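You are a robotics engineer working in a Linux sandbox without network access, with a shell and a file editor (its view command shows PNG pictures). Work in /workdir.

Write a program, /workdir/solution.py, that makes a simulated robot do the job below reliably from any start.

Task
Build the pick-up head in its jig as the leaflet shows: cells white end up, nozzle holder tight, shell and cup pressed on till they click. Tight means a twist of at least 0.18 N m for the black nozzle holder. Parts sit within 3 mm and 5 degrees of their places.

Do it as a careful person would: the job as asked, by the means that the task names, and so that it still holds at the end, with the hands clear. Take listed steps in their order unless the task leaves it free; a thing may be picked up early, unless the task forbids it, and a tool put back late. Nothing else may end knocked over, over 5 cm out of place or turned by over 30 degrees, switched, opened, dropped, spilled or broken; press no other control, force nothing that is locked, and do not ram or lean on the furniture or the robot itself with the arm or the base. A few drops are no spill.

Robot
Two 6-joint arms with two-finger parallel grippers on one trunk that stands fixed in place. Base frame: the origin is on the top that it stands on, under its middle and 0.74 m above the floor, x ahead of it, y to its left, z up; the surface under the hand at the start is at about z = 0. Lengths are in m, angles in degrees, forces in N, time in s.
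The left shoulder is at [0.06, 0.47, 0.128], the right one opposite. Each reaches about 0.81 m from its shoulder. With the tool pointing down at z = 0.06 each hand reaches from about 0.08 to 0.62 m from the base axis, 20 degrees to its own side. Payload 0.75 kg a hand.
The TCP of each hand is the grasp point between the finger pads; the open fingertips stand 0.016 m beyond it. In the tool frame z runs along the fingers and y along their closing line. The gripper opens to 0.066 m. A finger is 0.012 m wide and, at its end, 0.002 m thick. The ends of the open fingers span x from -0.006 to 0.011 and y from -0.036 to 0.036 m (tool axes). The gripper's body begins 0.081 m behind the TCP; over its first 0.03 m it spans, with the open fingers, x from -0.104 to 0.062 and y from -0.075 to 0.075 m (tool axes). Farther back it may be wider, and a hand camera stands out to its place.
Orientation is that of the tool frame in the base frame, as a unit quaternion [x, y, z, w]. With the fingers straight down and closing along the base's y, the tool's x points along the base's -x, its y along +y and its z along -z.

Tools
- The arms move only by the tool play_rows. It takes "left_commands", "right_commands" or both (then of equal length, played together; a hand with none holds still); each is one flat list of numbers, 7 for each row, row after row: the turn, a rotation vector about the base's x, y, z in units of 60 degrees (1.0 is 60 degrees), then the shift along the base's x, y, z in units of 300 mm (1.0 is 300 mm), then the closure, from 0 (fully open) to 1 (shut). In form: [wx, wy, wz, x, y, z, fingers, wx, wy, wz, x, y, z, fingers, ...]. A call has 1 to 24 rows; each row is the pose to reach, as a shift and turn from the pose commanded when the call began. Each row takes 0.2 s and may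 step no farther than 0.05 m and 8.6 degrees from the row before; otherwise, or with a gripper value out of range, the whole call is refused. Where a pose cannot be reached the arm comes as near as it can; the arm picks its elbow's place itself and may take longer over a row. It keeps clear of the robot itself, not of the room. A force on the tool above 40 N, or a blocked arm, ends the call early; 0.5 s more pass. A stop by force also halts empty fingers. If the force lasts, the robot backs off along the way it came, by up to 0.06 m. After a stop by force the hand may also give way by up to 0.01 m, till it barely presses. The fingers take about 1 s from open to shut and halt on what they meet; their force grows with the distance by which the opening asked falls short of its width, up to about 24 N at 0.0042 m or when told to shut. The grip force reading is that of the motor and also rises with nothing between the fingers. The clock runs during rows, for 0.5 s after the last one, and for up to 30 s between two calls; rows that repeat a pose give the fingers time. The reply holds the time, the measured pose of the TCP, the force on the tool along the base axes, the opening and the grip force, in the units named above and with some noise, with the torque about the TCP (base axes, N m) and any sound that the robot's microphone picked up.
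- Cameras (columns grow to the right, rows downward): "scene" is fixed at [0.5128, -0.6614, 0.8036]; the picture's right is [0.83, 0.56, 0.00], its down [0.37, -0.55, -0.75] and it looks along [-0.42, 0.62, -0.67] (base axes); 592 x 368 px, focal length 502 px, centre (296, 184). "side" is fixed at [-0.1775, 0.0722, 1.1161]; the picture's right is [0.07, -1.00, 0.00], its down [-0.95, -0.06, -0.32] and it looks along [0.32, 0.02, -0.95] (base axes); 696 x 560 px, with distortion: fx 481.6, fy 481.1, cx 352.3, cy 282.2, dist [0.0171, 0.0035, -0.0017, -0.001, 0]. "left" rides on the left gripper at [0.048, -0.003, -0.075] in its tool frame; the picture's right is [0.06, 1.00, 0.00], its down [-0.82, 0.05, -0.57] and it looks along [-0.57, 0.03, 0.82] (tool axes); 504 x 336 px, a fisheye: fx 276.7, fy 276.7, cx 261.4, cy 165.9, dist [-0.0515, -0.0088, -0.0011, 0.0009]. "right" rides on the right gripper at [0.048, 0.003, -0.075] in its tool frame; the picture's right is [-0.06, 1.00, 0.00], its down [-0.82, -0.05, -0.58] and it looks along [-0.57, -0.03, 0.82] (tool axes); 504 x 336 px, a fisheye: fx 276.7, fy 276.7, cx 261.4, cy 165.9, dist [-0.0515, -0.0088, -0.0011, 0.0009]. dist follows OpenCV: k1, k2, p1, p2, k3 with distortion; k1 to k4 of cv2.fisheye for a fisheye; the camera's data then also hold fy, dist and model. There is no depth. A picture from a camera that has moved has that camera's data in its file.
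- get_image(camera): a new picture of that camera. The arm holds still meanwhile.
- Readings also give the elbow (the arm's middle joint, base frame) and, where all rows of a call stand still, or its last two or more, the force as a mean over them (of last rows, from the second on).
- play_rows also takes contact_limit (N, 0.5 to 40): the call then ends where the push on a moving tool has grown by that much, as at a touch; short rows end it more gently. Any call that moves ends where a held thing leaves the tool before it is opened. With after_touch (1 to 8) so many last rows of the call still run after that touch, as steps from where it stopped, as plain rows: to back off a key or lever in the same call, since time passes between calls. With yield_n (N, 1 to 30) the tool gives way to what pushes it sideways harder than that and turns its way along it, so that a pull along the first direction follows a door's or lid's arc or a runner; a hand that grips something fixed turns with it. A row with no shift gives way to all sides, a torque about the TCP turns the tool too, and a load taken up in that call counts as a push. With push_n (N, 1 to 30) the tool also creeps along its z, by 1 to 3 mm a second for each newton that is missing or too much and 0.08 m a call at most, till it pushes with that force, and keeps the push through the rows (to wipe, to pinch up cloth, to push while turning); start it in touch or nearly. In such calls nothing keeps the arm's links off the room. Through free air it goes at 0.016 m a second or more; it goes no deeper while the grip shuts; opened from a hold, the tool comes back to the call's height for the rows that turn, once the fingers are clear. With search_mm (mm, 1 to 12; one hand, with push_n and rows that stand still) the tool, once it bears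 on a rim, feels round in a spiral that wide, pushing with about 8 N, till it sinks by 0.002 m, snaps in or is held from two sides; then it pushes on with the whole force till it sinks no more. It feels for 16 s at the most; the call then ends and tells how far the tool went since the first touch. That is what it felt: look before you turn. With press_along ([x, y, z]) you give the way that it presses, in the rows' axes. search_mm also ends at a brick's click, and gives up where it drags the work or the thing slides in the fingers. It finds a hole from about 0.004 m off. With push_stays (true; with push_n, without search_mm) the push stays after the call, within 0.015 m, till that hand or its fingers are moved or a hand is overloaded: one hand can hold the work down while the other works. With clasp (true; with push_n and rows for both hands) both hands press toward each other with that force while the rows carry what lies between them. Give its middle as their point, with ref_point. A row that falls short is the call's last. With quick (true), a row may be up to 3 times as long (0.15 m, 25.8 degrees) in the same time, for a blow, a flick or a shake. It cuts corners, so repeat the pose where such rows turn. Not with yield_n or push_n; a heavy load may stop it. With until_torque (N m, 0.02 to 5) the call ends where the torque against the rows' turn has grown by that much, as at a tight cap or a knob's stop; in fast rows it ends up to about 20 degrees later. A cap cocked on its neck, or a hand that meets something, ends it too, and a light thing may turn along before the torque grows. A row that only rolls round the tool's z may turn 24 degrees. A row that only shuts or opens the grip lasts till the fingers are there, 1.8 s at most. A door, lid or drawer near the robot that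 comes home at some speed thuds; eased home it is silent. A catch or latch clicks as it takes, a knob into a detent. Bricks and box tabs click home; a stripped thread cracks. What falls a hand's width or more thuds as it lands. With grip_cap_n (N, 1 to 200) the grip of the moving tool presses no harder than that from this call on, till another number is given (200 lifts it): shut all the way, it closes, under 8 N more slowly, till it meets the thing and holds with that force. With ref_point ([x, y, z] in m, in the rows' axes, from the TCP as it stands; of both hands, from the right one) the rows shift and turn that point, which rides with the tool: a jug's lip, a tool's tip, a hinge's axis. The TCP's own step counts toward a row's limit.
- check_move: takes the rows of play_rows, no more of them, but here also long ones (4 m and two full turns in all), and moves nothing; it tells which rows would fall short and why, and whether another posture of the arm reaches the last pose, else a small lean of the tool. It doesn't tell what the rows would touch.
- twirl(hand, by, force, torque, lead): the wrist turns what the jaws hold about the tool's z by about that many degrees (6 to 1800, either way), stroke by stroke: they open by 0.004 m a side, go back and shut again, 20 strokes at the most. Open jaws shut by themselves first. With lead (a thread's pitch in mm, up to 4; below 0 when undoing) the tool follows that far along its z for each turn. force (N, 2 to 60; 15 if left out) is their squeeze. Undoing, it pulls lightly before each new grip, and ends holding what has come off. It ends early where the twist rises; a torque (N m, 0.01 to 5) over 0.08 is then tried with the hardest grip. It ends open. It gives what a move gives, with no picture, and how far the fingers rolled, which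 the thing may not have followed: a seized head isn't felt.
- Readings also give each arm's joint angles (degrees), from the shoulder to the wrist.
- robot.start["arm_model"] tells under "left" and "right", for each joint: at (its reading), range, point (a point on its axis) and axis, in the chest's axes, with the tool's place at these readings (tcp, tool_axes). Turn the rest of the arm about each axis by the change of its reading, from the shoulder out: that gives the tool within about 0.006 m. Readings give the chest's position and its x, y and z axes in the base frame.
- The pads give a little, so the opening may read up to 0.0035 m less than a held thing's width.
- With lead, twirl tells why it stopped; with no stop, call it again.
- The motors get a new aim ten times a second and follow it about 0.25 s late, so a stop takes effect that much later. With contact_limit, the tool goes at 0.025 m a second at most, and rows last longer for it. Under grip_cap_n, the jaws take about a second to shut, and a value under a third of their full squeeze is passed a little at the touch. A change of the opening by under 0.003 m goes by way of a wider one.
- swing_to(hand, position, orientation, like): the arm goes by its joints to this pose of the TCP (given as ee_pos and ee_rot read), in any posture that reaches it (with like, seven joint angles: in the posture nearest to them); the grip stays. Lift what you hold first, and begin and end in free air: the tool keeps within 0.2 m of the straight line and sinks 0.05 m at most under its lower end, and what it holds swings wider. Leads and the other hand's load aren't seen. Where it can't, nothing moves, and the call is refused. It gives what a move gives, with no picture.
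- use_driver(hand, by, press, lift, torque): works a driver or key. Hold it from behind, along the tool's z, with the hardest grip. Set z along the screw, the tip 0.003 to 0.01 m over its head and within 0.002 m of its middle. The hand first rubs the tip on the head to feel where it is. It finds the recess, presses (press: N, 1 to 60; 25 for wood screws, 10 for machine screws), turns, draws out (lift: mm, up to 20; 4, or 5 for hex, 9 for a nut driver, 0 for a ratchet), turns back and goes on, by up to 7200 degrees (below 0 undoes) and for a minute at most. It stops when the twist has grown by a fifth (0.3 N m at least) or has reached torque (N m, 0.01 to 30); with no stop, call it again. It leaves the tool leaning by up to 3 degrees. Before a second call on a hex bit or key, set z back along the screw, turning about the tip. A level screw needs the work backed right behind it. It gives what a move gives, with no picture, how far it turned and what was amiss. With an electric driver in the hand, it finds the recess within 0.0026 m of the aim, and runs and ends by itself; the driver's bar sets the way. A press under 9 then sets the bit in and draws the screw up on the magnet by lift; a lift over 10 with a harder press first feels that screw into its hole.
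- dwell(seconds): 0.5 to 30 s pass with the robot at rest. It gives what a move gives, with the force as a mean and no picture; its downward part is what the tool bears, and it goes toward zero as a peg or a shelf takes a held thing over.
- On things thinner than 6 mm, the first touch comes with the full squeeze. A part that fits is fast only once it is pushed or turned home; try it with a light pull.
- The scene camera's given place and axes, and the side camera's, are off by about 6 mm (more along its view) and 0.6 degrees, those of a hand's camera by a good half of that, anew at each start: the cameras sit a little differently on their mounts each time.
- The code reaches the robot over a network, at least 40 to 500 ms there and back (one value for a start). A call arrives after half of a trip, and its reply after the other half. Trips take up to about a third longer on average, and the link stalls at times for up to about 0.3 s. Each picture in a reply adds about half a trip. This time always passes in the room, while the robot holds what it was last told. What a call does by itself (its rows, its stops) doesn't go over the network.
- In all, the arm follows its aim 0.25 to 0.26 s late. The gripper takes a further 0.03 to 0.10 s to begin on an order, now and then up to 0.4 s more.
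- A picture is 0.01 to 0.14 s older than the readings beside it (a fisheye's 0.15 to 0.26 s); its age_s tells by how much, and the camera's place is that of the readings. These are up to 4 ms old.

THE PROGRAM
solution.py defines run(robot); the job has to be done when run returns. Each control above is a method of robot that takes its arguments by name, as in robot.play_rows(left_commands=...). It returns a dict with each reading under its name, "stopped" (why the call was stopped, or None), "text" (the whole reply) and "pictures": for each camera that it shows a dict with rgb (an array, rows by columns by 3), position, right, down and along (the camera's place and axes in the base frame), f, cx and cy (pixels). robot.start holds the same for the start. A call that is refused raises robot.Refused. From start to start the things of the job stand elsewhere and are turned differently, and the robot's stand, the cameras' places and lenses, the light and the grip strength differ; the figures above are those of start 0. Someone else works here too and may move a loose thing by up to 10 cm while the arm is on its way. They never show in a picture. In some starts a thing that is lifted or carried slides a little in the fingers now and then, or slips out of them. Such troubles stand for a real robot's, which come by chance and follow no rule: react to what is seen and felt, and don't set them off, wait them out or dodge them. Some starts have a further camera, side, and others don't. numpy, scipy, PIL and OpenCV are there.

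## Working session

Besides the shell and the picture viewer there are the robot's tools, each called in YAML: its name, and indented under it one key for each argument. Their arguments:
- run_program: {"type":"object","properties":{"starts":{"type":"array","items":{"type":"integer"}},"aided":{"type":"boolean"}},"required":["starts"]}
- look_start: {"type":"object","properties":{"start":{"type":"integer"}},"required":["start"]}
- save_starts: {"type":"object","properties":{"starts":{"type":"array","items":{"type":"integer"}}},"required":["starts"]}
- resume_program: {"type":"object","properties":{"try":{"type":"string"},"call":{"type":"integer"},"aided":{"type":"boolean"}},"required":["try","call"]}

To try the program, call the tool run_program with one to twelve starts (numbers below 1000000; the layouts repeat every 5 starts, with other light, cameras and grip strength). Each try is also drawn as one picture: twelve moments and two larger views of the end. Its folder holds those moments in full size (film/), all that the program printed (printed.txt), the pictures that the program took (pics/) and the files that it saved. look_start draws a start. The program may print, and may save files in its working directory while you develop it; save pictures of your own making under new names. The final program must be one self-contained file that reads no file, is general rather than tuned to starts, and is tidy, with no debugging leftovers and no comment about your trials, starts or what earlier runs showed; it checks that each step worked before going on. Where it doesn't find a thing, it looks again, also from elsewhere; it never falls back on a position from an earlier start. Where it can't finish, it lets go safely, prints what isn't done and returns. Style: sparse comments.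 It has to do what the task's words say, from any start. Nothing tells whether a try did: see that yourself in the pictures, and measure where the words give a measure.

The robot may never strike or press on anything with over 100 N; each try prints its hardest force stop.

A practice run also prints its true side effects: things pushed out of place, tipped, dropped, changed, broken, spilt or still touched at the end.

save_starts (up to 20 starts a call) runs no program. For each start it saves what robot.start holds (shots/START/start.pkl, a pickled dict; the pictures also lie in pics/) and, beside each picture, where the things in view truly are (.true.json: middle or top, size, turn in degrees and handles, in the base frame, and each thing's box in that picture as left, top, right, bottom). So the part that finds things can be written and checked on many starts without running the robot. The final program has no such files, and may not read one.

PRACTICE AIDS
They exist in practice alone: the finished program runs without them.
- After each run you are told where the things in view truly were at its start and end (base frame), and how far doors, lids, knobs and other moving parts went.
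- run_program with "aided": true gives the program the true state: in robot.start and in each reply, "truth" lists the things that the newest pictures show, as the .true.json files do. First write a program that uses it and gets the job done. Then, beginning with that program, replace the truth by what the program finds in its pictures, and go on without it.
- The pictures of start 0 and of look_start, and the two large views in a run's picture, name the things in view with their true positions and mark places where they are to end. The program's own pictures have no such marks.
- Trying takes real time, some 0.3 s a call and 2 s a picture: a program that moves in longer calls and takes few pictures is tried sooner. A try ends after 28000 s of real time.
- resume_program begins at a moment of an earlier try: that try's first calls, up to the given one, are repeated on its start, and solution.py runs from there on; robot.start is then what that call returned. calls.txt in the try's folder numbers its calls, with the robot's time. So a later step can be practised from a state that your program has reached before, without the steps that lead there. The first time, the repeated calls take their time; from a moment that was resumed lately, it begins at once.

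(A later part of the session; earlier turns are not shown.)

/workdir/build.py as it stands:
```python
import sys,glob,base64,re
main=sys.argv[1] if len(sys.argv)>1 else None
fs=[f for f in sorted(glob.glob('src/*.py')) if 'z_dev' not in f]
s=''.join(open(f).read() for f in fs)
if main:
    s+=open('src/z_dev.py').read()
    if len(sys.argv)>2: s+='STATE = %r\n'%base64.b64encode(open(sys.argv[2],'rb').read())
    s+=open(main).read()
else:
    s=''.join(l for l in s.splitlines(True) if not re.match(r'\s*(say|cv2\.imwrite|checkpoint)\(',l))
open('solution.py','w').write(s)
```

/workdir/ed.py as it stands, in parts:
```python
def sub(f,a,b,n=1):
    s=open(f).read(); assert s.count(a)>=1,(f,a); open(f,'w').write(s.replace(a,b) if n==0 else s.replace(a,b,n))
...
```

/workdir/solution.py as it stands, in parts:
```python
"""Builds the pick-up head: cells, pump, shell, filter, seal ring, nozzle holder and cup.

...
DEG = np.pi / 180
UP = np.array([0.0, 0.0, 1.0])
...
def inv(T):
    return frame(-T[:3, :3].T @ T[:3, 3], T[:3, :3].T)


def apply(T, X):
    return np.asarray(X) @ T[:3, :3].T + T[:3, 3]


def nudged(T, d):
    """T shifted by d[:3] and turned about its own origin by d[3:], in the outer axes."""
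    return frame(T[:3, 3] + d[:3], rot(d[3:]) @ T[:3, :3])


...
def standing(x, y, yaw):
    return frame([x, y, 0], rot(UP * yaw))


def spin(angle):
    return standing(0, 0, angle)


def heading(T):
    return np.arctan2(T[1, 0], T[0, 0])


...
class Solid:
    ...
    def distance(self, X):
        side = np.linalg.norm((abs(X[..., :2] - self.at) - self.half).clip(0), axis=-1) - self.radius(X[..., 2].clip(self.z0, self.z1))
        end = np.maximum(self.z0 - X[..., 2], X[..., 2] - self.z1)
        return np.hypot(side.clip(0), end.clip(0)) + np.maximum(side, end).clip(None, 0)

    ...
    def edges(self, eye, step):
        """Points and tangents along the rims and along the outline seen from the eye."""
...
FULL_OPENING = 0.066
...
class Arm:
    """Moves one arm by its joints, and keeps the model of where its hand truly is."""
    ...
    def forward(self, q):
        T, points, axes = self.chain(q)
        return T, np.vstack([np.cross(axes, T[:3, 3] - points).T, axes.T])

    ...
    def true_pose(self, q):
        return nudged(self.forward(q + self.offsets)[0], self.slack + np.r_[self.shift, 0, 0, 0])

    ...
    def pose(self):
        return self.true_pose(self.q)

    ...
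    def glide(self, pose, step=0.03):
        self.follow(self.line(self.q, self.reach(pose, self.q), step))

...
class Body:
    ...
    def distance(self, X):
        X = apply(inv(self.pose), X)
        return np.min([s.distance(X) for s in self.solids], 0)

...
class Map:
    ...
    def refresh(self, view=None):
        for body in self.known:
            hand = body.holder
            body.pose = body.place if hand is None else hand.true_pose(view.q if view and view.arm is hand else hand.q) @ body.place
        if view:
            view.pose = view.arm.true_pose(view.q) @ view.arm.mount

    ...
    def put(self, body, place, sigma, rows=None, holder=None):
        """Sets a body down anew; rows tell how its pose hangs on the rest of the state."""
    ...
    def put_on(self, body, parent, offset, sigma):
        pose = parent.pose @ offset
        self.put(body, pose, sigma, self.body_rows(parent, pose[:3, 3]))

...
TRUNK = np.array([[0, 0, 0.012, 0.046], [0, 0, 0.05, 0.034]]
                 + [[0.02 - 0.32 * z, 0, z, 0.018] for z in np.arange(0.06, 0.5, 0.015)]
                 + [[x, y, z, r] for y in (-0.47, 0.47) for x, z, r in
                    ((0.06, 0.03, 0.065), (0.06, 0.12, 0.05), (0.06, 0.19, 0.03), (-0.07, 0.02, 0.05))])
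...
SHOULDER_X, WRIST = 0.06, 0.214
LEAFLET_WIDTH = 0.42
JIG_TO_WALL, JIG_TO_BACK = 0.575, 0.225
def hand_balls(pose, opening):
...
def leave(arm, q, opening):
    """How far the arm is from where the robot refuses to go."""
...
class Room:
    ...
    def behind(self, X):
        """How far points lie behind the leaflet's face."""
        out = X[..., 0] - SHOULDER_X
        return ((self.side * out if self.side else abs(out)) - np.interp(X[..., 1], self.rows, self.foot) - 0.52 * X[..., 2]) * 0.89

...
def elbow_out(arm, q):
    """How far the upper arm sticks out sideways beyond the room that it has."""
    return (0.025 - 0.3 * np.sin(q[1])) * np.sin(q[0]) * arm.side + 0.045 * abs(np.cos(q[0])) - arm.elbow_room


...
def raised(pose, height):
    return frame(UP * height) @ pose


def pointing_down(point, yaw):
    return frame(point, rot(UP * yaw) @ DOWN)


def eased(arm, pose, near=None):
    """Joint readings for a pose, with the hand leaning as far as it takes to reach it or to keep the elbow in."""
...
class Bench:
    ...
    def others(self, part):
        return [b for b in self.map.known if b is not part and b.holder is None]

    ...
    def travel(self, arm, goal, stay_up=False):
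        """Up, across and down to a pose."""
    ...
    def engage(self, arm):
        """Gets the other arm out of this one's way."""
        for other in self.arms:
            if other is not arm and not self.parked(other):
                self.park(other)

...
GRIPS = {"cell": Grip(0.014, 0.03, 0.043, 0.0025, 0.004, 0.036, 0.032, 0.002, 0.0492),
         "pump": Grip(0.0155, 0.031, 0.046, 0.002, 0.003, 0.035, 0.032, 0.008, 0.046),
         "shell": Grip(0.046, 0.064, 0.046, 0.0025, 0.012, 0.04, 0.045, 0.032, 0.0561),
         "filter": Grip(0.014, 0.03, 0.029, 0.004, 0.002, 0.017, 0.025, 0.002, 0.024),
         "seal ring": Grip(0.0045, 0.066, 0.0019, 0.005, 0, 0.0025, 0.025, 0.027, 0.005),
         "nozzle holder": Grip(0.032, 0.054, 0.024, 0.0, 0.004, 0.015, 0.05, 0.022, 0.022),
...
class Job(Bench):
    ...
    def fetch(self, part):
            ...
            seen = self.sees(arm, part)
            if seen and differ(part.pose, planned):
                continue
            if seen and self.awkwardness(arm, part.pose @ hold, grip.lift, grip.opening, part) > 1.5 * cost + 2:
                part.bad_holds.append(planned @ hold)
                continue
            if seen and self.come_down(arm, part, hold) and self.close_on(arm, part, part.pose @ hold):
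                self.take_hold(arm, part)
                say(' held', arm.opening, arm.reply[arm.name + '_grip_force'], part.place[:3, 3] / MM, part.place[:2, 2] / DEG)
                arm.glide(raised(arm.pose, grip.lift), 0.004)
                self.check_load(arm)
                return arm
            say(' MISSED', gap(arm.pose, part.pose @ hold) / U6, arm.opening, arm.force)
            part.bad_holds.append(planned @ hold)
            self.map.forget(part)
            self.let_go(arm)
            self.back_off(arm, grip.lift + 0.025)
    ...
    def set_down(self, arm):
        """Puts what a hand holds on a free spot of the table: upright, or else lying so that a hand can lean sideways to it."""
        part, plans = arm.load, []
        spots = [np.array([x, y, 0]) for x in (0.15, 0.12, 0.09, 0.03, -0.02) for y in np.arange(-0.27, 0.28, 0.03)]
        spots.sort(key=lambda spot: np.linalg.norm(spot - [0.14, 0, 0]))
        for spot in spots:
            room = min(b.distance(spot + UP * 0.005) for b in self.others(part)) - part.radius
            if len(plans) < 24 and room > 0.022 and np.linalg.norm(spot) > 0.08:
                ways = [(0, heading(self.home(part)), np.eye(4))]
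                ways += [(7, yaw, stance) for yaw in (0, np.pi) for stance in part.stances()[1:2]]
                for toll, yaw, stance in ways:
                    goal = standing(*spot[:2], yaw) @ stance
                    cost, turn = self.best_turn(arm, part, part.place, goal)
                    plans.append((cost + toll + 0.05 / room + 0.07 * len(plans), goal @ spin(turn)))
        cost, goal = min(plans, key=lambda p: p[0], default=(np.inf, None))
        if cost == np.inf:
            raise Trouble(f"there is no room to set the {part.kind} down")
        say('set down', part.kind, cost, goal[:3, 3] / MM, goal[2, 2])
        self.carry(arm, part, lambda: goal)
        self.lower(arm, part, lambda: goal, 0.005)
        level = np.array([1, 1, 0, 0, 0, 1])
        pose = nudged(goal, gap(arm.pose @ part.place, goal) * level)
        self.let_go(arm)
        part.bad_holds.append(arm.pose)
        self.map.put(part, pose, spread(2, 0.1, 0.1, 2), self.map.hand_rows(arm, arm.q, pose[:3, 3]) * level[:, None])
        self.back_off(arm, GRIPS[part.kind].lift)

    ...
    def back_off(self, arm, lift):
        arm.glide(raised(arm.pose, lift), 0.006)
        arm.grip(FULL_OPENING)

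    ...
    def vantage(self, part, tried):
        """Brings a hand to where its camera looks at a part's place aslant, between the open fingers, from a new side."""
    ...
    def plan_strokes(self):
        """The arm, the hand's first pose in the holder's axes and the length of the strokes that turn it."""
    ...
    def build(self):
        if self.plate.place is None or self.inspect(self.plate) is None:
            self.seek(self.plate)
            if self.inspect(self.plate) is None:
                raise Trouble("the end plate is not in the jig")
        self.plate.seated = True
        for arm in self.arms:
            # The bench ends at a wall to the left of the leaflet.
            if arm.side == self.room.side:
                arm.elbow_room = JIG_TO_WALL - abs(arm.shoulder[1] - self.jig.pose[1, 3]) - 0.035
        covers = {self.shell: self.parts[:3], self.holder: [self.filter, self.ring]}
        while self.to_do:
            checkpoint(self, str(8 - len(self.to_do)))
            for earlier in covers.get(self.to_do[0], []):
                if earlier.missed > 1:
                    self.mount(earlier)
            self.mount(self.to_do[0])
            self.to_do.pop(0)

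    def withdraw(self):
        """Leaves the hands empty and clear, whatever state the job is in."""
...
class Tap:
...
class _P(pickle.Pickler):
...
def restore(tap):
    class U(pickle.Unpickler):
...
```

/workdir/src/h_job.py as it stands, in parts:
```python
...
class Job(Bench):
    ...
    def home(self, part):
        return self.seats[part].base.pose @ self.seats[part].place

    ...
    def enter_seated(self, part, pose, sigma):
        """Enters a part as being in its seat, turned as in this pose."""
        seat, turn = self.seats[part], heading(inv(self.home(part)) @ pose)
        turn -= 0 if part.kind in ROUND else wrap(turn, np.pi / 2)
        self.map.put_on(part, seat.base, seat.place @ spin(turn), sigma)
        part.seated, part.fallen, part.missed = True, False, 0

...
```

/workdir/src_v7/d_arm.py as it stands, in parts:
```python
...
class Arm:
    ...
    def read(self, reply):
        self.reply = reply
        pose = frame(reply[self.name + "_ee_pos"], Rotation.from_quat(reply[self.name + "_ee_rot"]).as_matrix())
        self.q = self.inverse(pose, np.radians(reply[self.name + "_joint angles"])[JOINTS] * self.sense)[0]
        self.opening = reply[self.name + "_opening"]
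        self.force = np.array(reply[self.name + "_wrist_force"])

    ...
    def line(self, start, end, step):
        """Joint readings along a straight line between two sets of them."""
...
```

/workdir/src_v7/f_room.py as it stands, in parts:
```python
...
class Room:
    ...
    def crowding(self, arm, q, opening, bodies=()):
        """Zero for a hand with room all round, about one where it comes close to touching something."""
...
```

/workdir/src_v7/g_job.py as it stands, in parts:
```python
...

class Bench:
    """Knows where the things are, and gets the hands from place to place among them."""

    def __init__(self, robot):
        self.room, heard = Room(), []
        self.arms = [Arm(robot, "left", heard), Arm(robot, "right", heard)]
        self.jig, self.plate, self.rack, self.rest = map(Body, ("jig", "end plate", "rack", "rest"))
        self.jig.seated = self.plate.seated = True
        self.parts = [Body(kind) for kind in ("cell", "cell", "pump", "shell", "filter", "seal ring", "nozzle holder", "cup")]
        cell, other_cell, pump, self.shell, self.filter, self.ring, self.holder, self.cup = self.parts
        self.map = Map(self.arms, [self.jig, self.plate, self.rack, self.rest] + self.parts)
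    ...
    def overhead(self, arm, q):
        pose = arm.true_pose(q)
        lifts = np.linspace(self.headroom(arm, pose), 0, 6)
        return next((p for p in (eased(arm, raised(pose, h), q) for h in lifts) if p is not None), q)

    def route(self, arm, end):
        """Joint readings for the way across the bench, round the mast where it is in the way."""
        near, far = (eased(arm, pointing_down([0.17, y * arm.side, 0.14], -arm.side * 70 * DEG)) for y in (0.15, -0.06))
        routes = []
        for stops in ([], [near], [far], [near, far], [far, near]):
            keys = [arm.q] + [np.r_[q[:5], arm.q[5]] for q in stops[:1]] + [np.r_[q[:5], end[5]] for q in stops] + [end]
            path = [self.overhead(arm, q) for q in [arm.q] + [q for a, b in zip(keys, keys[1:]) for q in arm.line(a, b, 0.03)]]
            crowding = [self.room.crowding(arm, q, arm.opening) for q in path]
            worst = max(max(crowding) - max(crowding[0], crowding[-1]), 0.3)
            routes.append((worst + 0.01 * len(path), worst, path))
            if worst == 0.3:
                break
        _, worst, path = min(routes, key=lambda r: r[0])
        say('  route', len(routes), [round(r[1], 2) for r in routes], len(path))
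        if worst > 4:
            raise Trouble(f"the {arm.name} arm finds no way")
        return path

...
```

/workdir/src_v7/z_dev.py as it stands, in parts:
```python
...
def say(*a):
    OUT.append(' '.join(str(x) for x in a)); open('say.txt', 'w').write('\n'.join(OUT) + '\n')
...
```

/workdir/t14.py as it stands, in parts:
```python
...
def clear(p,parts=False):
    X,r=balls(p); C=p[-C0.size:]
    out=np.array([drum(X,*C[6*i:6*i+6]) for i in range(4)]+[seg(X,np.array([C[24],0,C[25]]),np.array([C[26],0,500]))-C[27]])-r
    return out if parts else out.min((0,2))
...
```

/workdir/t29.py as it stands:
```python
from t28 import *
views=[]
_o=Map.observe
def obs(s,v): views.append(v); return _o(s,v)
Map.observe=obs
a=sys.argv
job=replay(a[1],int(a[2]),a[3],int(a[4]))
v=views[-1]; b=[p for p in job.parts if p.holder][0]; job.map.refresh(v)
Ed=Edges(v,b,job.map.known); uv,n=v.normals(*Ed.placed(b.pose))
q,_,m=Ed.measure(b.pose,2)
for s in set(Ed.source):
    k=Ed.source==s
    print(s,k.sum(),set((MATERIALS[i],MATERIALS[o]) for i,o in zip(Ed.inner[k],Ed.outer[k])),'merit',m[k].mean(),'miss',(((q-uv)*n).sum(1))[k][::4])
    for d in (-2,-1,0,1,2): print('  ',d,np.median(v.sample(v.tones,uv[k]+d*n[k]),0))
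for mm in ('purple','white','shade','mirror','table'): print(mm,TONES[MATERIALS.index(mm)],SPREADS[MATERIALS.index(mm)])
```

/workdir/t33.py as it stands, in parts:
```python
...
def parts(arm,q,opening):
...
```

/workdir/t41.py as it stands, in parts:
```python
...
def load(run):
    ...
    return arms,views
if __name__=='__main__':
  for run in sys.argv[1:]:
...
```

```bash
cd /workdir && sed -n '/def tighten/,/return reached/p' src/h_job.py | cut -c1-150; cat > t54.py <<'E'
import sys,glob,re,pickle,numpy as np
for pat in sys.argv[1:]:
  for run in sorted(glob.glob('runs/'+pat+'_*'),key=lambda r:int(r.split('start')[1])):
    start,log=pickle.load(open(run+'/log.pkl','rb'))
    s=open(run+'/say.txt').read(); cp={m[0]:int(m[1]) for m in re.findall(r'== checkpoint (\S+) call (\d+)',s)}
    side=re.findall(r'strokes \S+ (\w+)',s)[-1]
    seg=[l for l in log[cp['screw']:cp['7']] if l[0]=='play_rows' and side+'_commands' in l[1]]
    still=[(i,l[2][side+'_wrist_torque'][2]) for i,l in enumerate(seg) if len(l[1][side+'_commands'])==7 and np.abs(l[1][side+'_commands'][:6]).max()<1e-9]
    t=np.array([x for _,x in still])
    print(run[5:],'idle %.3f'%t[:10].mean(),'last 8 raw',t[-8:],'mean-idle %.3f'%(t[-8:].mean()-t[:10].mean()),'last4 %.3f'%(t[-4:].mean()-t[:10].mean()))
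E
python3 t54.py 059
```

```text
    def tighten(self, arm, idle):
        """Turns on in small steps, pressing so that the shell stays on, till it is tight or the pads slip. Gives the twist reached."""
        arm.grip(0)
        arm.lean_on(arm.pose[:3, 3], 9)
        twists, reached = [0], 0
        for step in range(20):
            if arm.force[2] < 5:
                arm.lean_on(arm.pose[:3, 3], 2)
            arm.roll(1.3 * DEG)
            twists.append(arm.twist(4) - idle)
            if twists[-1] > TIGHT:
                twists.append(arm.twist(4) - idle)
            reached = max(reached, np.mean(twists[-2:]))
            say('  tighten', arm.q[5] / DEG, '%.3f' % twists[-1], '%.3f' % reached, gap(arm.pose, self.holder.pose)[:3] / MM, arm.force, arm.heard)
            if reached > TIGHT or step > 3 and twists[-1] < max(reached - 0.06, 0.05):
                break
        if arm.popped:
            self.press(arm, arm.pose[:3, 3], 20)
        arm.relax()
        return reached
059_start101 idle 0.019 last 8 raw [0.34 0.27 0.3  0.27 0.29 0.23 0.21 0.24] mean-idle 0.250 last4 0.224
059_start116 idle 0.017 last 8 raw [0.31 0.28 0.31 0.25 0.26 0.26 0.21 0.22] mean-idle 0.245 last4 0.220
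059_start124 idle 0.019 last 8 raw [0.33 0.27 0.25 0.24 0.25 0.25 0.23 0.21] mean-idle 0.235 last4 0.216
059_start125 idle 0.019 last 8 raw [0.29 0.3  0.3  0.28 0.26 0.22 0.26 0.21] mean-idle 0.246 last4 0.218
059_start126 idle 0.018 last 8 raw [0.36 0.26 0.32 0.24 0.25 0.26 0.27 0.24] mean-idle 0.257 last4 0.237
059_start142 idle 0.023 last 8 raw [0.37 0.29 0.32 0.26 0.27 0.24 0.27 0.22] mean-idle 0.257 last4 0.227
059_start144 idle 0.022 last 8 raw [0.28 0.26 0.26 0.27 0.26 0.24 0.22 0.23] mean-idle 0.231 last4 0.215
059_start145 idle 0.006 last 8 raw [0.29 0.28 0.25 0.27 0.25 0.23 0.21 0.23] mean-idle 0.245 last4 0.224
```

```bash
cd /workdir && cp -r src src_v8; grep -l "random\|rng" t[0-9]*.py | tr '\n' ' '; echo; for f in $(grep -l "random\|rng" t[3-4][0-9].py); do echo "== $f $(wc -l < $f) $(date -r $f +%d/%H:%M)"; head -3 $f | cut -c1-140; done; nproc
```

```text
2
```

```bash
cd /workdir && for f in t29.py t3[0-9].py t4[0-8].py; do echo "== $f $(wc -l < $f): $(grep -v '^import\|^from' $f | head -4 | tr '\n' ';' | cut -c1-170)"; done
```

```text
== t29.py 15: views=[];_o=Map.observe;def obs(s,v): views.append(v); return _o(s,v);Map.observe=obs;
== t30.py 7: for r in sys.argv[1:]:;    st,log=pickle.load(open(f'runs/{r}/log.pkl','rb'));    for i,(n,k,o) in enumerate(log):;        if 'short' in o['text']:;
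== t31.py 22: S.say=lambda *a:None;job=load('runs/044_start4/state_5.pkl'); part=job.ring; grip=GRIPS[part.kind];part.place=part.pose=standing(0.15,0.03); part.taken=True;for arm in jo
== t32.py 13: run,h,a,b=sys.argv[1],sys.argv[2],int(sys.argv[3]),int(sys.argv[4]);st,log=pickle.load(open(f'runs/{run}/log.pkl','rb'));job=load(f'runs/{run}/state_0.pkl'); arm=job.arms
== t33.py 17: def parts(arm,q,opening):;    tool, joints, _ = arm.chain(q);    balls = GUARDED + np.outer(np.arange(len(GUARDED)) < 4, [0, opening / 2, 0, 0]);    forearm = np.linspace
== t34.py 23: job=load('runs/044_start2/state_1.pkl');D=[d for d in pickle.load(open('bound.pkl','rb'))];im=np.full((700,1400,3),255,np.uint8); rows=[];for d in D:;
== t35.py 17: for run in sorted(glob.glob('runs/044*')):;  st,log=pickle.load(open(f'{run}/log.pkl','rb'));  job=load(f'{run}/state_0.pkl');  for arm in job.arms:;
== t36.py 12: S.say=lambda *a:None;for f in sys.argv[1:]:;  job=load(f); print(f);  for part in job.parts:;
== t37.py 13: S.say=lambda *a:None;for f in sys.argv[1:]:;  job=load(f); part=job.shell; job.square_up(part); grip=GRIPS['shell']; print(f,part.pose[:3,3],heading(part.pose)/DEG,headin
== t38.py 15: ims=[];for s in (1,2,3,4,0):;    st=pickle.load(open(f'shots/{s}/start.pkl','rb'));    v=View(st['pictures']['scene']); im=cv2.resize(v.rgb[:,:,::-1],None,fx=1.2,fy=1.2);
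== t40.py 10: start,LOG=pickle.load(open('runs/'+sys.argv[1]+'/log.pkl','rb'));a,b=int(sys.argv[2]),int(sys.argv[3]);last=None;for i,(n,k,o) in enumerate(LOG[a:b],a):;
== t41.py 30: src=''.join(open(f).read() for f in sorted(glob.glob('src/*.py')) if 'z_dev' not in f);def say(*a): print(" ",*[np.round(x,2) for x in a[2:]],end=" ");exec(src);np.set_pr
== t42.py 12: for run in sorted(glob.glob('runs/04[3-9]*')+glob.glob('runs/0[5-9]*')):;    try: lines=open(run+'/say.txt').read().split('\n');    except: continue;    kind=None; prev=N
== t43.py 13: S.say=lambda *a:None;job=load(sys.argv[1]); part=job.parts[int(sys.argv[2])];for x,y in [(0.15,-0.2),(0.15,-0.06),(0.2,0.0),(0.15,0.2),(0.05,-0.15)]:;    out=[];
== t44.py 10: S.say=lambda *a:None;job=load('runs/048_start26/state_4.pkl'); part=job.filter;part.place=part.pose=standing(0.147,0.15,np.pi)@part.stances()[1];print(part.pose[:3,3]);
== t45.py 26: np.set_printoptions(suppress=True,precision=3,linewidth=200);for run in sys.argv[1:]:;    start,LOG=pickle.load(open(f'runs/{run}/log.pkl','rb'));    # find rolls of 1.3 
== t46.py 13: for d in sorted(sum((glob.glob(f'runs/{b}_start*') for b in sys.argv[1:]),[])):;    start,LOG=pickle.load(open(d+'/log.pkl','rb'));    cps=[(int(m.group(2)),m.group(1)) f
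== t47.py 16: job=load('runs/052_start118/state_7.pkl');start,LOG=pickle.load(open('runs/052_start118/log.pkl','rb'));arm=job.arms[1];for i,(n,k,o) in enumerate(LOG):;
== t48.py 21: run=sys.argv[1]; idx=[int(a) for a in sys.argv[3:]]; ai=int(sys.argv[2]);job=load(f'runs/{run}/state_0.pkl');start,LOG=pickle.load(open(f'runs/{run}/log.pkl','rb'));arm=j
```

```bash
cd /workdir && cp solution.py devsol.py && cat > t55.py <<'E'
import sys,base64,time,types
from devsol import *
import devsol as S
class R: start=None; Refused=Exception
NOTE=[]
def say(*a):
    t=str(a[0])
    if t=='pick': NOTE.append(f'{a[1].split()[-1][:3]}:{a[2][0]}{a[3]:.1f}/{a[5]:.0f}')
    elif t=='insert' and a[2]>3: NOTE.append(f'ins{a[2]:.1f}')
    elif t=='set down': NOTE.append(f'SET{a[2]:.1f}')
    elif t=='strokes' and a[1]>2: NOTE.append(f'strokes{a[1]:.1f}')
    elif t=='push' and a[2]>4: NOTE.append(f'push{a[2]:.1f}')
    elif t=='TROUBLE': NOTE.append(f'TROUBLE({a[1]})')
S.say=say; S.checkpoint=lambda *a:None; S.print=lambda *a:None
JOB=[None]; WORST={}
def check(arm,q):
    job=JOB[0]; X,r=hand_balls(arm.true_pose(q),min(arm.opening,FULL_OPENING*(1-arm.closure)) if not arm.load else arm.opening)
    c={'trunk':(np.linalg.norm(X[:,None]-TRUNK[:,:3],axis=-1)-TRUNK[:,3]-r[:,None]).min(),'leaflet':-(job.room.behind(X)+r).max()+0.013,'leave':leave(arm,q,arm.opening),'elbow':-elbow_out(arm,q)+.01}
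    for b in job.others(None):
        if b is job.to_do[0] if job.to_do else False: continue
        if job.to_do and job.to_do[0] is job.ring and b in (job.rest,job.shell,job.filter): continue
        c[b.kind]=min(c.get(b.kind,9),(b.distance(X)-r).min())
    for k,v in c.items():
        if v<0.0005 and v<WORST.get(k,(9,))[0]: WORST[k]=(v,job.to_do[0].kind if job.to_do else '')
def follow(s,path,trust=0):
    if not s.load: s.opening=FULL_OPENING*(1-s.closure)
    for q in path: check(s,q)
    s.q=path[-1]; s.aim=s.forward(s.q)[0]; JOB[0].map.refresh()
Arm.follow=follow
def sink(s,pose,tolerance=0): s.glide(pose,0.01); return True
Arm.sink=sink; Arm.relax=Arm.dwell=lambda s:None; Arm.lean_on=Arm.feel=lambda s,*a:None
Arm.shove=lambda s,d:s.glide(nudged(s.pose,d))
def grip(s,o,force=200):
    s.closure=float(np.clip(1-o/FULL_OPENING,0,1)); s.opening=o if o else GRIPS[JOB[0].to_do[0].kind].width
Arm.grip=grip
def look(s,arm): s.map.refresh(); return types.SimpleNamespace(match={b:1 for b in s.map.bodies})
Job.look=look
def lower(s,arm,part,goal,depth): arm.glide(raised(goal()@inv(part.place),-depth*(depth!=0.005))); return depth
Job.lower=lower
def press(s,arm,*a): arm.heard.append('snap')
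Job.press=press
def inspect(s,part): s.vantage(part,[]); return np.zeros(6)
Job.inspect=inspect
def screw(s):
    arm,hold,stroke=s.plan_strokes(); s.engage(arm); arm.closure=1-.046/FULL_OPENING
    s.travel(arm,raised(s.holder.pose@hold,.035)); arm.glide(s.holder.pose@hold)
    for a in np.linspace(0,stroke,8): check(arm,arm.q-np.r_[0,0,0,0,0,a])
    s.back_off(arm,.045); return True
Job.screw_down=screw
Job.widen_gap=lambda s,arm,hold:setattr(arm,'closure',1-.0102/FULL_OPENING)
def seek(s,part): raise KeyError('seek')
Job.seek=seek
def layout(job,seed):
    g=np.random.default_rng(seed); U=lambda a,b:g.uniform(a,b)
    jx,jy=[(0.08,0.09),(0.03,0.04),(0.05,0.14),(0.03,0.09),(0.08,0.04),(0.08,0.14),(0.13,0.09),(0.05,0.09),(0.1,0.14),(0.08,-0.01)][seed%10]
    side=1 if g.random()<.65 else -1
    if side<0 and np.hypot(.06-jx,jy)<0.115: side=1
    bench=standing(SHOULDER_X+side*jx,side*jy,0 if side>0 else np.pi)
    m=job.map; z=np.zeros(6)
    m.put(job.jig,bench@spin(JIGYAW),z); m.put_on(job.plate,job.jig,PLATE,z); m.refresh()
    lx,ly,la=U(.22,.31),U(-.14,.12),U(-.17,.17)
    room=job.room; room.side=side; mid=side*(jy+ly); foot=jx+lx-.087
    beyond=(abs(room.rows-mid)-LEAFLET_WIDTH/2-.02).clip(0)
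    room.foot=np.minimum(foot-.015+la*(room.rows-mid)+3*beyond,min(.28,jx+JIG_TO_BACK))
    placed=[job.jig]
    box={'rack':(-.14,-.02,.09,.22,55,115),'seal ring':(-.11,.05,-.24,-.09,0,360),'shell':(-.04,.17,.09,.25,-20,20),'nozzle holder':(-.09,.06,-.23,-.08,0,360),'cup':(-.02,.11,-.34,-.18,0,360)}
    for grp in job.groups[1:]:
        b=grp[0][0]; x0,x1,y0,y1,a0,a1=box[b.kind]; foot_b=job.rest if b is job.ring else b
        for k in range(999):
            T=bench@standing(U(x0,x1),U(y0,y1),U(a0,a1)*DEG+(heading(JIGSHELL) if b is job.shell else 0))
            for part,off in grp: m.put(part,T@off,z)
            rim=apply(T,np.vstack([s.edges(5*UP,.004)[0] for s in foot_b.solids[:1]])); rim[:,2]=.004
            if min(o.distance(rim).min() for o in placed)>.022 and np.linalg.norm(rim[:,:2],axis=1).min()>.062 and room.behind(rim).max()<.0 and np.hypot(rim[:,0]-.06,abs(rim[:,1])-.47).min()>.11: break
        else: return None
        placed.append(foot_b)
    return f'side {side} jig {bench[:2,3]}'
def make(seed):
    global JIGYAW,PLATE,JIGSHELL
    S.STATE=base64.b64encode(open('runs/059_start125/state_0.pkl','rb').read()); job=restore(Tap(R)); job.map.refresh()
    JIGYAW=heading(job.jig.pose); PLATE=inv(job.jig.pose)@job.plate.pose; JIGSHELL=job.plate.pose
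    JOB[0]=job; d=layout(job,seed)
    for a in job.arms:
        a.elbow_room=0.112; a.force=np.zeros(3); a.q=eased(a,pointing_down([.28,.38*a.side,.28],-30*a.side*DEG)); a.reply={a.name+'_grip_force':0,'stopped':None,'text':''}
    return job,d
if __name__=='__main__':
  for seed in eval(sys.argv[1]):
    NOTE.clear(); WORST.clear(); job,d=make(seed)
    if d is None: continue
    try: job.build(); job.withdraw(); res='ok'
    except Trouble as e: res='FAIL '+str(e)
    except KeyError as e: res='FAIL seek'
    print(seed,d,res,' '.join(NOTE)[:330],'| HIT' if WORST else '',' '.join(f'{k}:{v[0]*1e3:.0f}({v[1]})' for k,v in WORST.items()),flush=True)
E
export OMP_NUM_THREADS=1 OPENBLAS_NUM_THREADS=1; (timeout 500 python3 t55.py "range(0,3)" > tmp/mc_a.txt 2>&1 &) ; timeout 500 python3 t55.py "range(3,6)" > tmp/mc_b.txt 2>&1; sleep 20; cat tmp/mc_a.txt tmp/mc_b.txt
```

```text
0 side 1 jig [0.14 0.09] ok cel:l0.0/0 cel:l2.6/12 pum:l1.1/0 she:l0.1/0 fil:l0.8/0 rin:l0.0/0 hol:l0.6/12 cup:r1.0/12  
1 side 1 jig [0.09 0.04] ok cel:l0.0/0 cel:l0.8/6 pum:l1.1/0 she:l0.1/0 fil:l0.8/0 rin:r0.0/0 hol:r0.0/0 cup:r0.2/0  
2 side 1 jig [0.11 0.14] ok cel:l0.0/0 cel:l0.6/12 pum:l1.1/0 she:l0.3/0 fil:l0.8/0 rin:l0.0/0 hol:l0.0/0 cup:l1.6/20  
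3 side 1 jig [0.09 0.09] ok cel:l0.0/0 cel:l0.6/12 pum:l1.1/0 she:l0.1/0 fil:l0.8/0 rin:r0.4/0 hol:l0.0/0 cup:r0.9/12  
4 side 1 jig [0.14 0.04] ok cel:l0.4/6 cel:l1.2/20 pum:l1.1/0 she:l0.1/0 fil:l0.8/0 rin:r0.0/0 hol:r0.0/0 cup:r0.2/0  
5 side -1 jig [-0.02 -0.14] ok cel:r0.0/0 cel:r0.9/0 pum:r1.1/0 she:r0.1/0 fil:r0.8/0 rin:l2.7/0 insinf SET0.4 rin:r0.0/0 hol:r5.8/36 cup:l2.4/28  
```

```bash
cd /workdir && export OMP_NUM_THREADS=1 OPENBLAS_NUM_THREADS=1; python3 t55.py "range(6,46)" > tmp/mc_a.txt 2>&1 & cd /workdir; OMP_NUM_THREADS=1 OPENBLAS_NUM_THREADS=1 python3 t55.py "range(46,86)" > tmp/mc_b.txt 2>&1; wait
```

```text
Still running in the background as job /tmp/bash_jobs.1000/47454ec94d4e (pid 14540).
```

```bash
cd /workdir; wc -l tmp/mc_a.txt tmp/mc_b.txt; cat tmp/mc_a.txt tmp/mc_b.txt | grep "FAIL\|HIT\|TROUBLE\|SET\|Error\|strokes\|push" | cut -c1-420
```

```text
  23 tmp/mc_a.txt
  25 tmp/mc_b.txt
  48 total
9 side 1 jig [ 0.14 -0.01] FAIL the seal ring could not be fitted cel:l0.6/12 cel:l1.9/20 pum:l1.1/0 she:l0.1/0 fil:l0.8/0 rin:r0.0/0 TROUBLE(the left arm cannot reach [0.28 0.38 0.28]) rin:r0.0/0 TROUBLE(the left arm cannot reach [0.28 0.38 0.28]) rin:r0.0/0 TROUBLE(the left arm cannot reach [0.28 0.38 0.28]) rin:r0.0/0 TROUBLE(the left arm cannot reach [0.28 0.38 0.28]) rin:r0.0/0 TROUBLE(th  
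11 side 1 jig [0.09 0.04] ok cel:l0.4/6 cel:l2.3/20 pum:l1.1/0 she:l0.1/0 fil:l0.8/0 rin:r0.0/0 hol:r0.0/0 cup:r0.6/6 | HIT cell:0(cell)
15 side -1 jig [-0.02 -0.14] ok cel:r0.0/0 cel:r1.3/6 pum:r1.1/0 she:r0.1/0 fil:r0.8/0 rin:l2.9/0 insinf SET0.5 rin:r0.0/0 hol:r4.4/36 TROUBLE(the right arm finds no way) hol:r7.0/28 TROUBLE(the right arm finds no way) hol:r7.4/36 TROUBLE(the right arm finds no way) hol:r9.2/28 cup:l2.5/28  
19 side 1 jig [ 0.14 -0.01] FAIL the seal ring could not be fitted cel:l0.4/6 cel:l1.9/20 pum:l1.1/0 she:l0.1/0 fil:l0.8/0 rin:r0.0/0 TROUBLE(the left arm cannot reach [0.28 0.38 0.28]) rin:r0.0/0 TROUBLE(the left arm cannot reach [0.28 0.38 0.28]) rin:r0.0/0 TROUBLE(the left arm cannot reach [0.28 0.38 0.28]) rin:r0.0/0 TROUBLE(the left arm cannot reach [0.28 0.38 0.28]) rin:r0.0/0 TROUBLE(the  
28 side -1 jig [-0.04 -0.14] FAIL the nozzle holder could not be fitted cel:r0.0/0 cel:r1.2/6 pum:r1.1/0 she:r0.2/0 fil:r0.8/0 rin:r0.0/0 hol:r2.2/28 TROUBLE(the right arm finds no way) hol:r2.2/28 TROUBLE(the right arm finds no way) hol:l2.6/28 TROUBLE(the left arm finds no way) SET0.9 TROUBLE(the left arm finds no way) SET0.9 TROUBLE(the left arm finds no way) SET0.9 TROUBLE(the left arm finds no   
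49 side 1 jig [ 0.14 -0.01] FAIL the seal ring could not be fitted cel:l0.6/12 cel:l1.9/20 pum:l1.1/0 she:l0.4/6 fil:l0.8/0 rin:r0.0/0 TROUBLE(the left arm cannot reach [0.28 0.38 0.28]) rin:r0.0/0 TROUBLE(the left arm cannot reach [0.28 0.38 0.28]) rin:r0.0/0 TROUBLE(the left arm cannot reach [0.28 0.38 0.28]) rin:r0.0/0 TROUBLE(the left arm cannot reach [0.28 0.38 0.28]) rin:r0.0/0 TROUBLE(th  
51 side 1 jig [0.09 0.04] ok cel:l0.4/6 cel:l2.3/20 pum:l1.1/0 she:l0.1/0 fil:l0.8/0 rin:r0.0/0 hol:r0.0/0 cup:r0.6/6 | HIT cell:0(cell)
59 side 1 jig [ 0.14 -0.01] FAIL the seal ring could not be fitted cel:l0.0/0 cel:l0.6/12 pum:l1.1/0 she:l0.1/0 fil:l0.8/0 rin:r0.0/0 TROUBLE(the left arm cannot reach [0.28 0.38 0.28]) rin:r0.0/0 TROUBLE(the left arm cannot reach [0.28 0.38 0.28]) rin:r0.0/0 TROUBLE(the left arm cannot reach [0.28 0.38 0.28]) rin:r0.0/0 TROUBLE(the left arm cannot reach [0.28 0.38 0.28]) rin:r0.0/0 TROUBLE(the  
61 side 1 jig [0.09 0.04] ok cel:l0.6/12 cel:l2.3/20 pum:l1.1/0 she:l0.1/0 fil:l0.8/0 rin:r0.0/0 hol:r0.0/0 cup:r0.2/0 | HIT cell:0(cell)
69 side 1 jig [ 0.14 -0.01] FAIL the seal ring could not be fitted cel:l0.4/6 cel:l1.9/20 pum:l1.1/0 she:l0.1/0 fil:l0.8/0 rin:r0.0/0 TROUBLE(the left arm cannot reach [0.28 0.38 0.28]) rin:r0.0/0 TROUBLE(the left arm cannot reach [0.28 0.38 0.28]) rin:r0.0/0 TROUBLE(the left arm cannot reach [0.28 0.38 0.28]) rin:r0.0/0 TROUBLE(the left arm cannot reach [0.28 0.38 0.28]) rin:r0.0/0 TROUBLE(the  
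```

```bash
cd /workdir && kill -- -$(cat /tmp/bash_jobs.1000/47454ec94d4e/pid); cat tmp/mc_a.txt tmp/mc_b.txt | grep "side -1" | cut -c1-200; cat > t56.py <<'E'
from t55 import *
import t55
seed,k=int(sys.argv[1]),int(sys.argv[2])
job,d=make(seed); print(d,[(b.kind,b.pose[:2,3].round(3)) for b in job.parts[3:]])
for p in job.parts[:k]: job.enter_seated(p,job.home(p),np.zeros(6)); p.taken=True; job.to_do.pop(0)
_r=Job.route
def route(s,arm,end):
    try: return _r(s,arm,end)
    except Trouble:
        print('no way',arm.name,'from',arm.pose[:3,3]*1e3,arm.q/DEG,'to',arm.true_pose(end)[:3,3]*1e3,end/DEG,'load',bool(arm.load))
        keys=[arm.q,end]; raw=[arm.q]+arm.line(arm.q,end,.03)
        for q in (raw[0],raw[-1]):
            o=s.overhead(arm,q); print('  end: low crowd %.1f'%s.room.crowding(arm,q,arm.opening),'high %.1f'%s.room.crowding(arm,o,arm.opening),'z',arm.true_pose(q)[2,3].round(3),arm.true_pose(o)[2,3].round(3))
        for q in raw:
            o=s.overhead(arm,q); print('   ',arm.true_pose(o)[:3,3]*1e3,'yaw %.0f'%(heading(arm.true_pose(o))/DEG+180),'crowd %.1f'%s.room.crowding(arm,o,arm.opening),'leave %.0f'%(1e3*leave(arm,o,arm.opening)))
        raise SystemExit
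Job.route=route
S.say=lambda *a: print(*a) if 'route' in a[0] or a[0] in('pick','insert') else None
job.build()
E
python3 t56.py 15 6; python3 t56.py 28 6
```

```text
15 side -1 jig [-0.02 -0.14] ok cel:r0.0/0 cel:r1.3/6 pum:r1.1/0 she:r0.1/0 fil:r0.8/0 rin:l2.9/0 insinf SET0.5 rin:r0.0/0 hol:r4.4/36 TROUBLE(the right arm finds no way) hol:r7.0/28 TROUBLE(the right
28 side -1 jig [-0.04 -0.14] FAIL the nozzle holder could not be fitted cel:r0.0/0 cel:r1.2/6 pum:r1.1/0 she:r0.2/0 fil:r0.8/0 rin:r0.0/0 hol:r2.2/28 TROUBLE(the right arm finds no way) hol:r2.2/28 TR
55 side -1 jig [-0.02 -0.14] ok cel:r0.0/0 cel:r0.9/0 pum:r1.1/0 she:r0.1/0 fil:r0.8/0 rin:r0.1/0 hol:l2.3/28 cup:l2.5/28  
side -1 jig [-0.02 -0.14] [('shell', array([-0.06, -0.26])), ('filter', array([ 0.08, -0.19])), ('seal ring', array([-0.02,  0.09])), ('nozzle holder', array([-0.08, -0.03])), ('cup', array([-0.07,  0.15]))]
  route 1 [0.3] 15
pick nozzle holder right 4.47 lean 36.0 yaw 202.76943752962111
  route 5 [np.float64(2.75), np.float64(42.56), np.float64(54.96), np.float64(54.96), np.float64(42.56)] 14
  route 1 [0.3] 2
insert nozzle holder 0.09
  route 1 [0.3] 6
  route 1 [0.3] 6
  route 1 [0.3] 9
  route 1 [0.3] 3
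pick cup left 2.46 lean 27.999999999999993 yaw 197.5797189248541
  route 1 [0.3] 25
  route 1 [0.3] 24
  route 1 [0.3] 3
insert cup 0.29
  route 4 [np.float64(72.91), np.float64(13.98), np.float64(0.63), 0.3] 39
  route 3 [np.float64(12.93), np.float64(12.12), 0.3] 27
  route 1 [0.3] 15
  route 1 [0.3] 7
  route 1 [0.3] 3
side -1 jig [-0.04 -0.14] [('shell', array([-0.05, -0.33])), ('filter', array([ 0.07, -0.21])), ('seal ring', array([0.07, 0.08])), ('nozzle holder', array([-0.09,  0.08])), ('cup', array([-0.04,  0.12]))]
  route 1 [0.3] 15
pick nozzle holder right 2.2 lean 27.999999999999993 yaw 211.85775912348126
  route 5 [np.float64(31.56), np.float64(52.89), np.float64(89.62), np.float64(89.62), np.float64(52.89)] 14
no way right from [ -15.   -183.3    72.25] [-105.43   -3.28  125.48    0.92   57.76   16.18] to [-94.12  77.13  84.  ] [-115.96   44.43   53.18   29.15   79.97   93.19] load False
  end: low crowd 0.0 high 0.0 z 0.072 0.124
  end: low crowd 0.1 high 0.3 z 0.084 0.1
    [ -15.   -183.3   123.95] yaw 120 crowd 0.0 leave 61
    [ -21.1  -163.3   137.33] yaw 128 crowd 0.0 leave 52
    [ -27.19 -143.3   138.39] yaw 135 crowd 0.0 leave 50
    [ -33.28 -123.3   139.34] yaw 143 crowd 0.0 leave 41
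    [ -39.37 -103.29  140.13] yaw 150 crowd 0.1 leave 16
    [-45.46 -83.27 140.72] yaw 157 crowd 10.2 leave -6
    [-51.54 -63.25 141.07] yaw 164 crowd 31.9 leave -21
    [-57.62 -43.22 118.6 ] yaw 171 crowd 19.2 leave -9
    [-63.7  -23.18 105.73] yaw 178 crowd 5.6 leave 3
    [-69.78  -3.14 105.21] yaw 185 crowd 24.2 leave -15
    [-75.86  16.92 104.38] yaw 191 crowd 16.6 leave -7
    [-81.94  36.98 103.23] yaw 198 crowd 2.1 leave 15
    [-88.03  57.05 101.79] yaw 205 crowd 1.2 leave 21
    [-94.12  77.13 100.07] yaw 212 crowd 0.3 leave 22
```

```bash
cd /workdir && sed -i "s/^    except Trouble:$/    except Trouble:\n        if not arm.load: raise/" t56.py && python3 t56.py 28 6 2>&1 | tail -42 | cut -c1-190
```

```text
  route 1 [0.3] 15
pick nozzle holder right 2.2 lean 27.999999999999993 yaw 211.85775912348126
  route 5 [np.float64(31.56), np.float64(52.89), np.float64(89.62), np.float64(89.62), np.float64(52.89)] 14
pick nozzle holder right 2.2 lean 27.999999999999993 yaw 31.85775912348126
  route 5 [np.float64(52.66), np.float64(52.86), np.float64(90.02), np.float64(90.02), np.float64(52.86)] 19
pick nozzle holder left 2.58 lean 27.999999999999993 yaw 341.8577591234813
  route 1 [0.3] 15
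  route 1 [0.3] 22
  route 1 [0.3] 2
insert nozzle holder 0.34
  route 5 [np.float64(65.53), np.float64(32.05), np.float64(48.99), np.float64(6.29), np.float64(48.99)] 54
no way left from [-94.12  77.13  74.  ] [124.73  23.44  93.65 -31.59  75.95 114.79] to [ -40.08 -140.07  124.21] [ 95.15  41.93  51.91  14.13  66.86 -41.74] load True
  end: low crowd 0.0 high 0.1 z 0.074 0.114
  end: low crowd 0.0 high 0.0 z 0.124 0.149
    [-94.12  77.13 114.  ] yaw 342 crowd 0.1 leave 20
    [-92.47  68.94 113.97] yaw 337 crowd 3.5 leave 4
    [-90.79  60.74 113.9 ] yaw 333 crowd 15.5 leave -11
    [-89.08  52.55 113.8 ] yaw 329 crowd 33.8 leave -23
    [-87.34  44.36 113.66] yaw 325 crowd 50.2 leave -30
    [-85.56  36.17 113.51] yaw 321 crowd 60.6 leave -35
    [-83.75  28.   113.34] yaw 317 crowd 34.4 leave -21
    [-81.91  19.84 113.18] yaw 313 crowd 19.4 leave -8
    [-80.05  11.68 113.02] yaw 309 crowd 16.6 leave -6
    [-78.15   3.54 112.88] yaw 305 crowd 13.3 leave -4
    [-76.23  -4.58 112.75] yaw 301 crowd 25.6 leave -17
    [-74.28 -12.7  112.65] yaw 297 crowd 44.5 leave -29
    [-72.3  -20.79 112.59] yaw 293 crowd 64.9 leave -39
    [-70.3  -28.87 112.55] yaw 289 crowd 65.6 leave -37
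    [-68.28 -36.93 112.55] yaw 285 crowd 61.7 leave -37
    [-66.23 -44.98 112.58] yaw 281 crowd 57.6 leave -38
    [-64.16 -53.01 112.64] yaw 277 crowd 48.0 leave -34
    [-62.07 -61.01 112.73] yaw 273 crowd 37.6 leave -28
    [-59.96 -69.   113.75] yaw 268 crowd 31.6 leave -21
    [-57.83 -76.97 128.24] yaw 264 crowd 29.3 leave -20
    [-55.67 -84.93 137.  ] yaw 260 crowd 20.8 leave -15
    [-53.5  -92.86 148.53] yaw 256 crowd 11.1 leave -7
    [ -51.31 -100.77  148.7 ] yaw 252 crowd 3.9 leave 2
    [ -49.1  -108.67  148.86] yaw 248 crowd 0.5 leave 11
    [ -46.87 -116.55  149.  ] yaw 243 crowd 0.1 leave 15
    [ -44.63 -124.4   149.11] yaw 239 crowd 0.1 leave 19
    [ -42.36 -132.25  149.18] yaw 234 crowd 0.0 leave 22
    [ -40.08 -140.07  149.21] yaw 229 crowd 0.0 leave 26
```

```bash
cd /workdir && cat > e.py <<'E'
from ed import *
sub(G,'''        near, far = (eased(arm, pointing_down([0.17, y * arm.side, 0.14], -arm.side * 70 * DEG)) for y in (0.15, -0.06))
        routes = []
        for stops in ([], [near], [far], [near, far], [far, near]):
''','''        own, near, far = (eased(arm, pointing_down([x, y * arm.side, 0.14], -arm.side * 70 * DEG)) for x, y in WAYPOINTS)
        routes = []
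        for stops in ([], [near], [far], [near, far], [far, near], [own], [own, near], [near, own], [own, near, far], [far, near, own]):
''')
sub(G,'''

class Bench:''','''WAYPOINTS = [(-0.01, 0.2), (0.17, 0.15), (0.17, -0.06)]


class Bench:''')
sub(H,"arm.elbow_room = JIG_TO_WALL - abs(arm.shoulder[1] - self.jig.pose[1, 3]) - 0.035","arm.elbow_room = max(JIG_TO_WALL - abs(arm.shoulder[1] - self.jig.pose[1, 3]) - 0.035, 0.1)")
s=open('t55.py').read()
i=s.index("    jx,jy=[");j=s.index("    bench=standing")
s=s[:i]+"""    bx,by,side=[(.14,.09,1),(.01,.14,-1),(.09,.14,1),(-.04,.14,-1),(.04,.14,1),(.01,.19,-1),(.14,-.01,1),(.06,.14,-1),(.19,.09,1),(-.09,.09,-1),(.14,.14,1),(.01,.14,-1)][seed%12]
    jx,jy=side*(bx-SHOULDER_X),by
"""+s[j:]
open('t55.py','w').write(s)
E
python3 e.py; grep -n -B3 -A4 "^WAYPOINTS" src/g_job.py; python3 build.py x_all.py; cp solution.py devsol.py; export OMP_NUM_THREADS=1 OPENBLAS_NUM_THREADS=1; python3 t55.py "range(100,148)" > tmp/mc_a.txt 2>&1 & cd /workdir; OMP_NUM_THREADS=1 OPENBLAS_NUM_THREADS=1 python3 t55.py "range(148,196)" > tmp/mc_b.txt 2>&1; wait
```

```text
1-
2-
3-STATIONS = [(0.22, 0.24, 180), (0.1, 0.27, -90), (0.12, 0.22, -90), (0.13, 0.15, -90), (0.14, 0.06, -90)]
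4:WAYPOINTS = [(-0.01, 0.2), (0.17, 0.15), (0.17, -0.06)]
5-
6-
7-class Bench:
8-    """Knows where the things are, and gets the hands from place to place among them."""
Still running in the background as job /tmp/bash_jobs.1000/837ef0fe044c (pid 14942).
```

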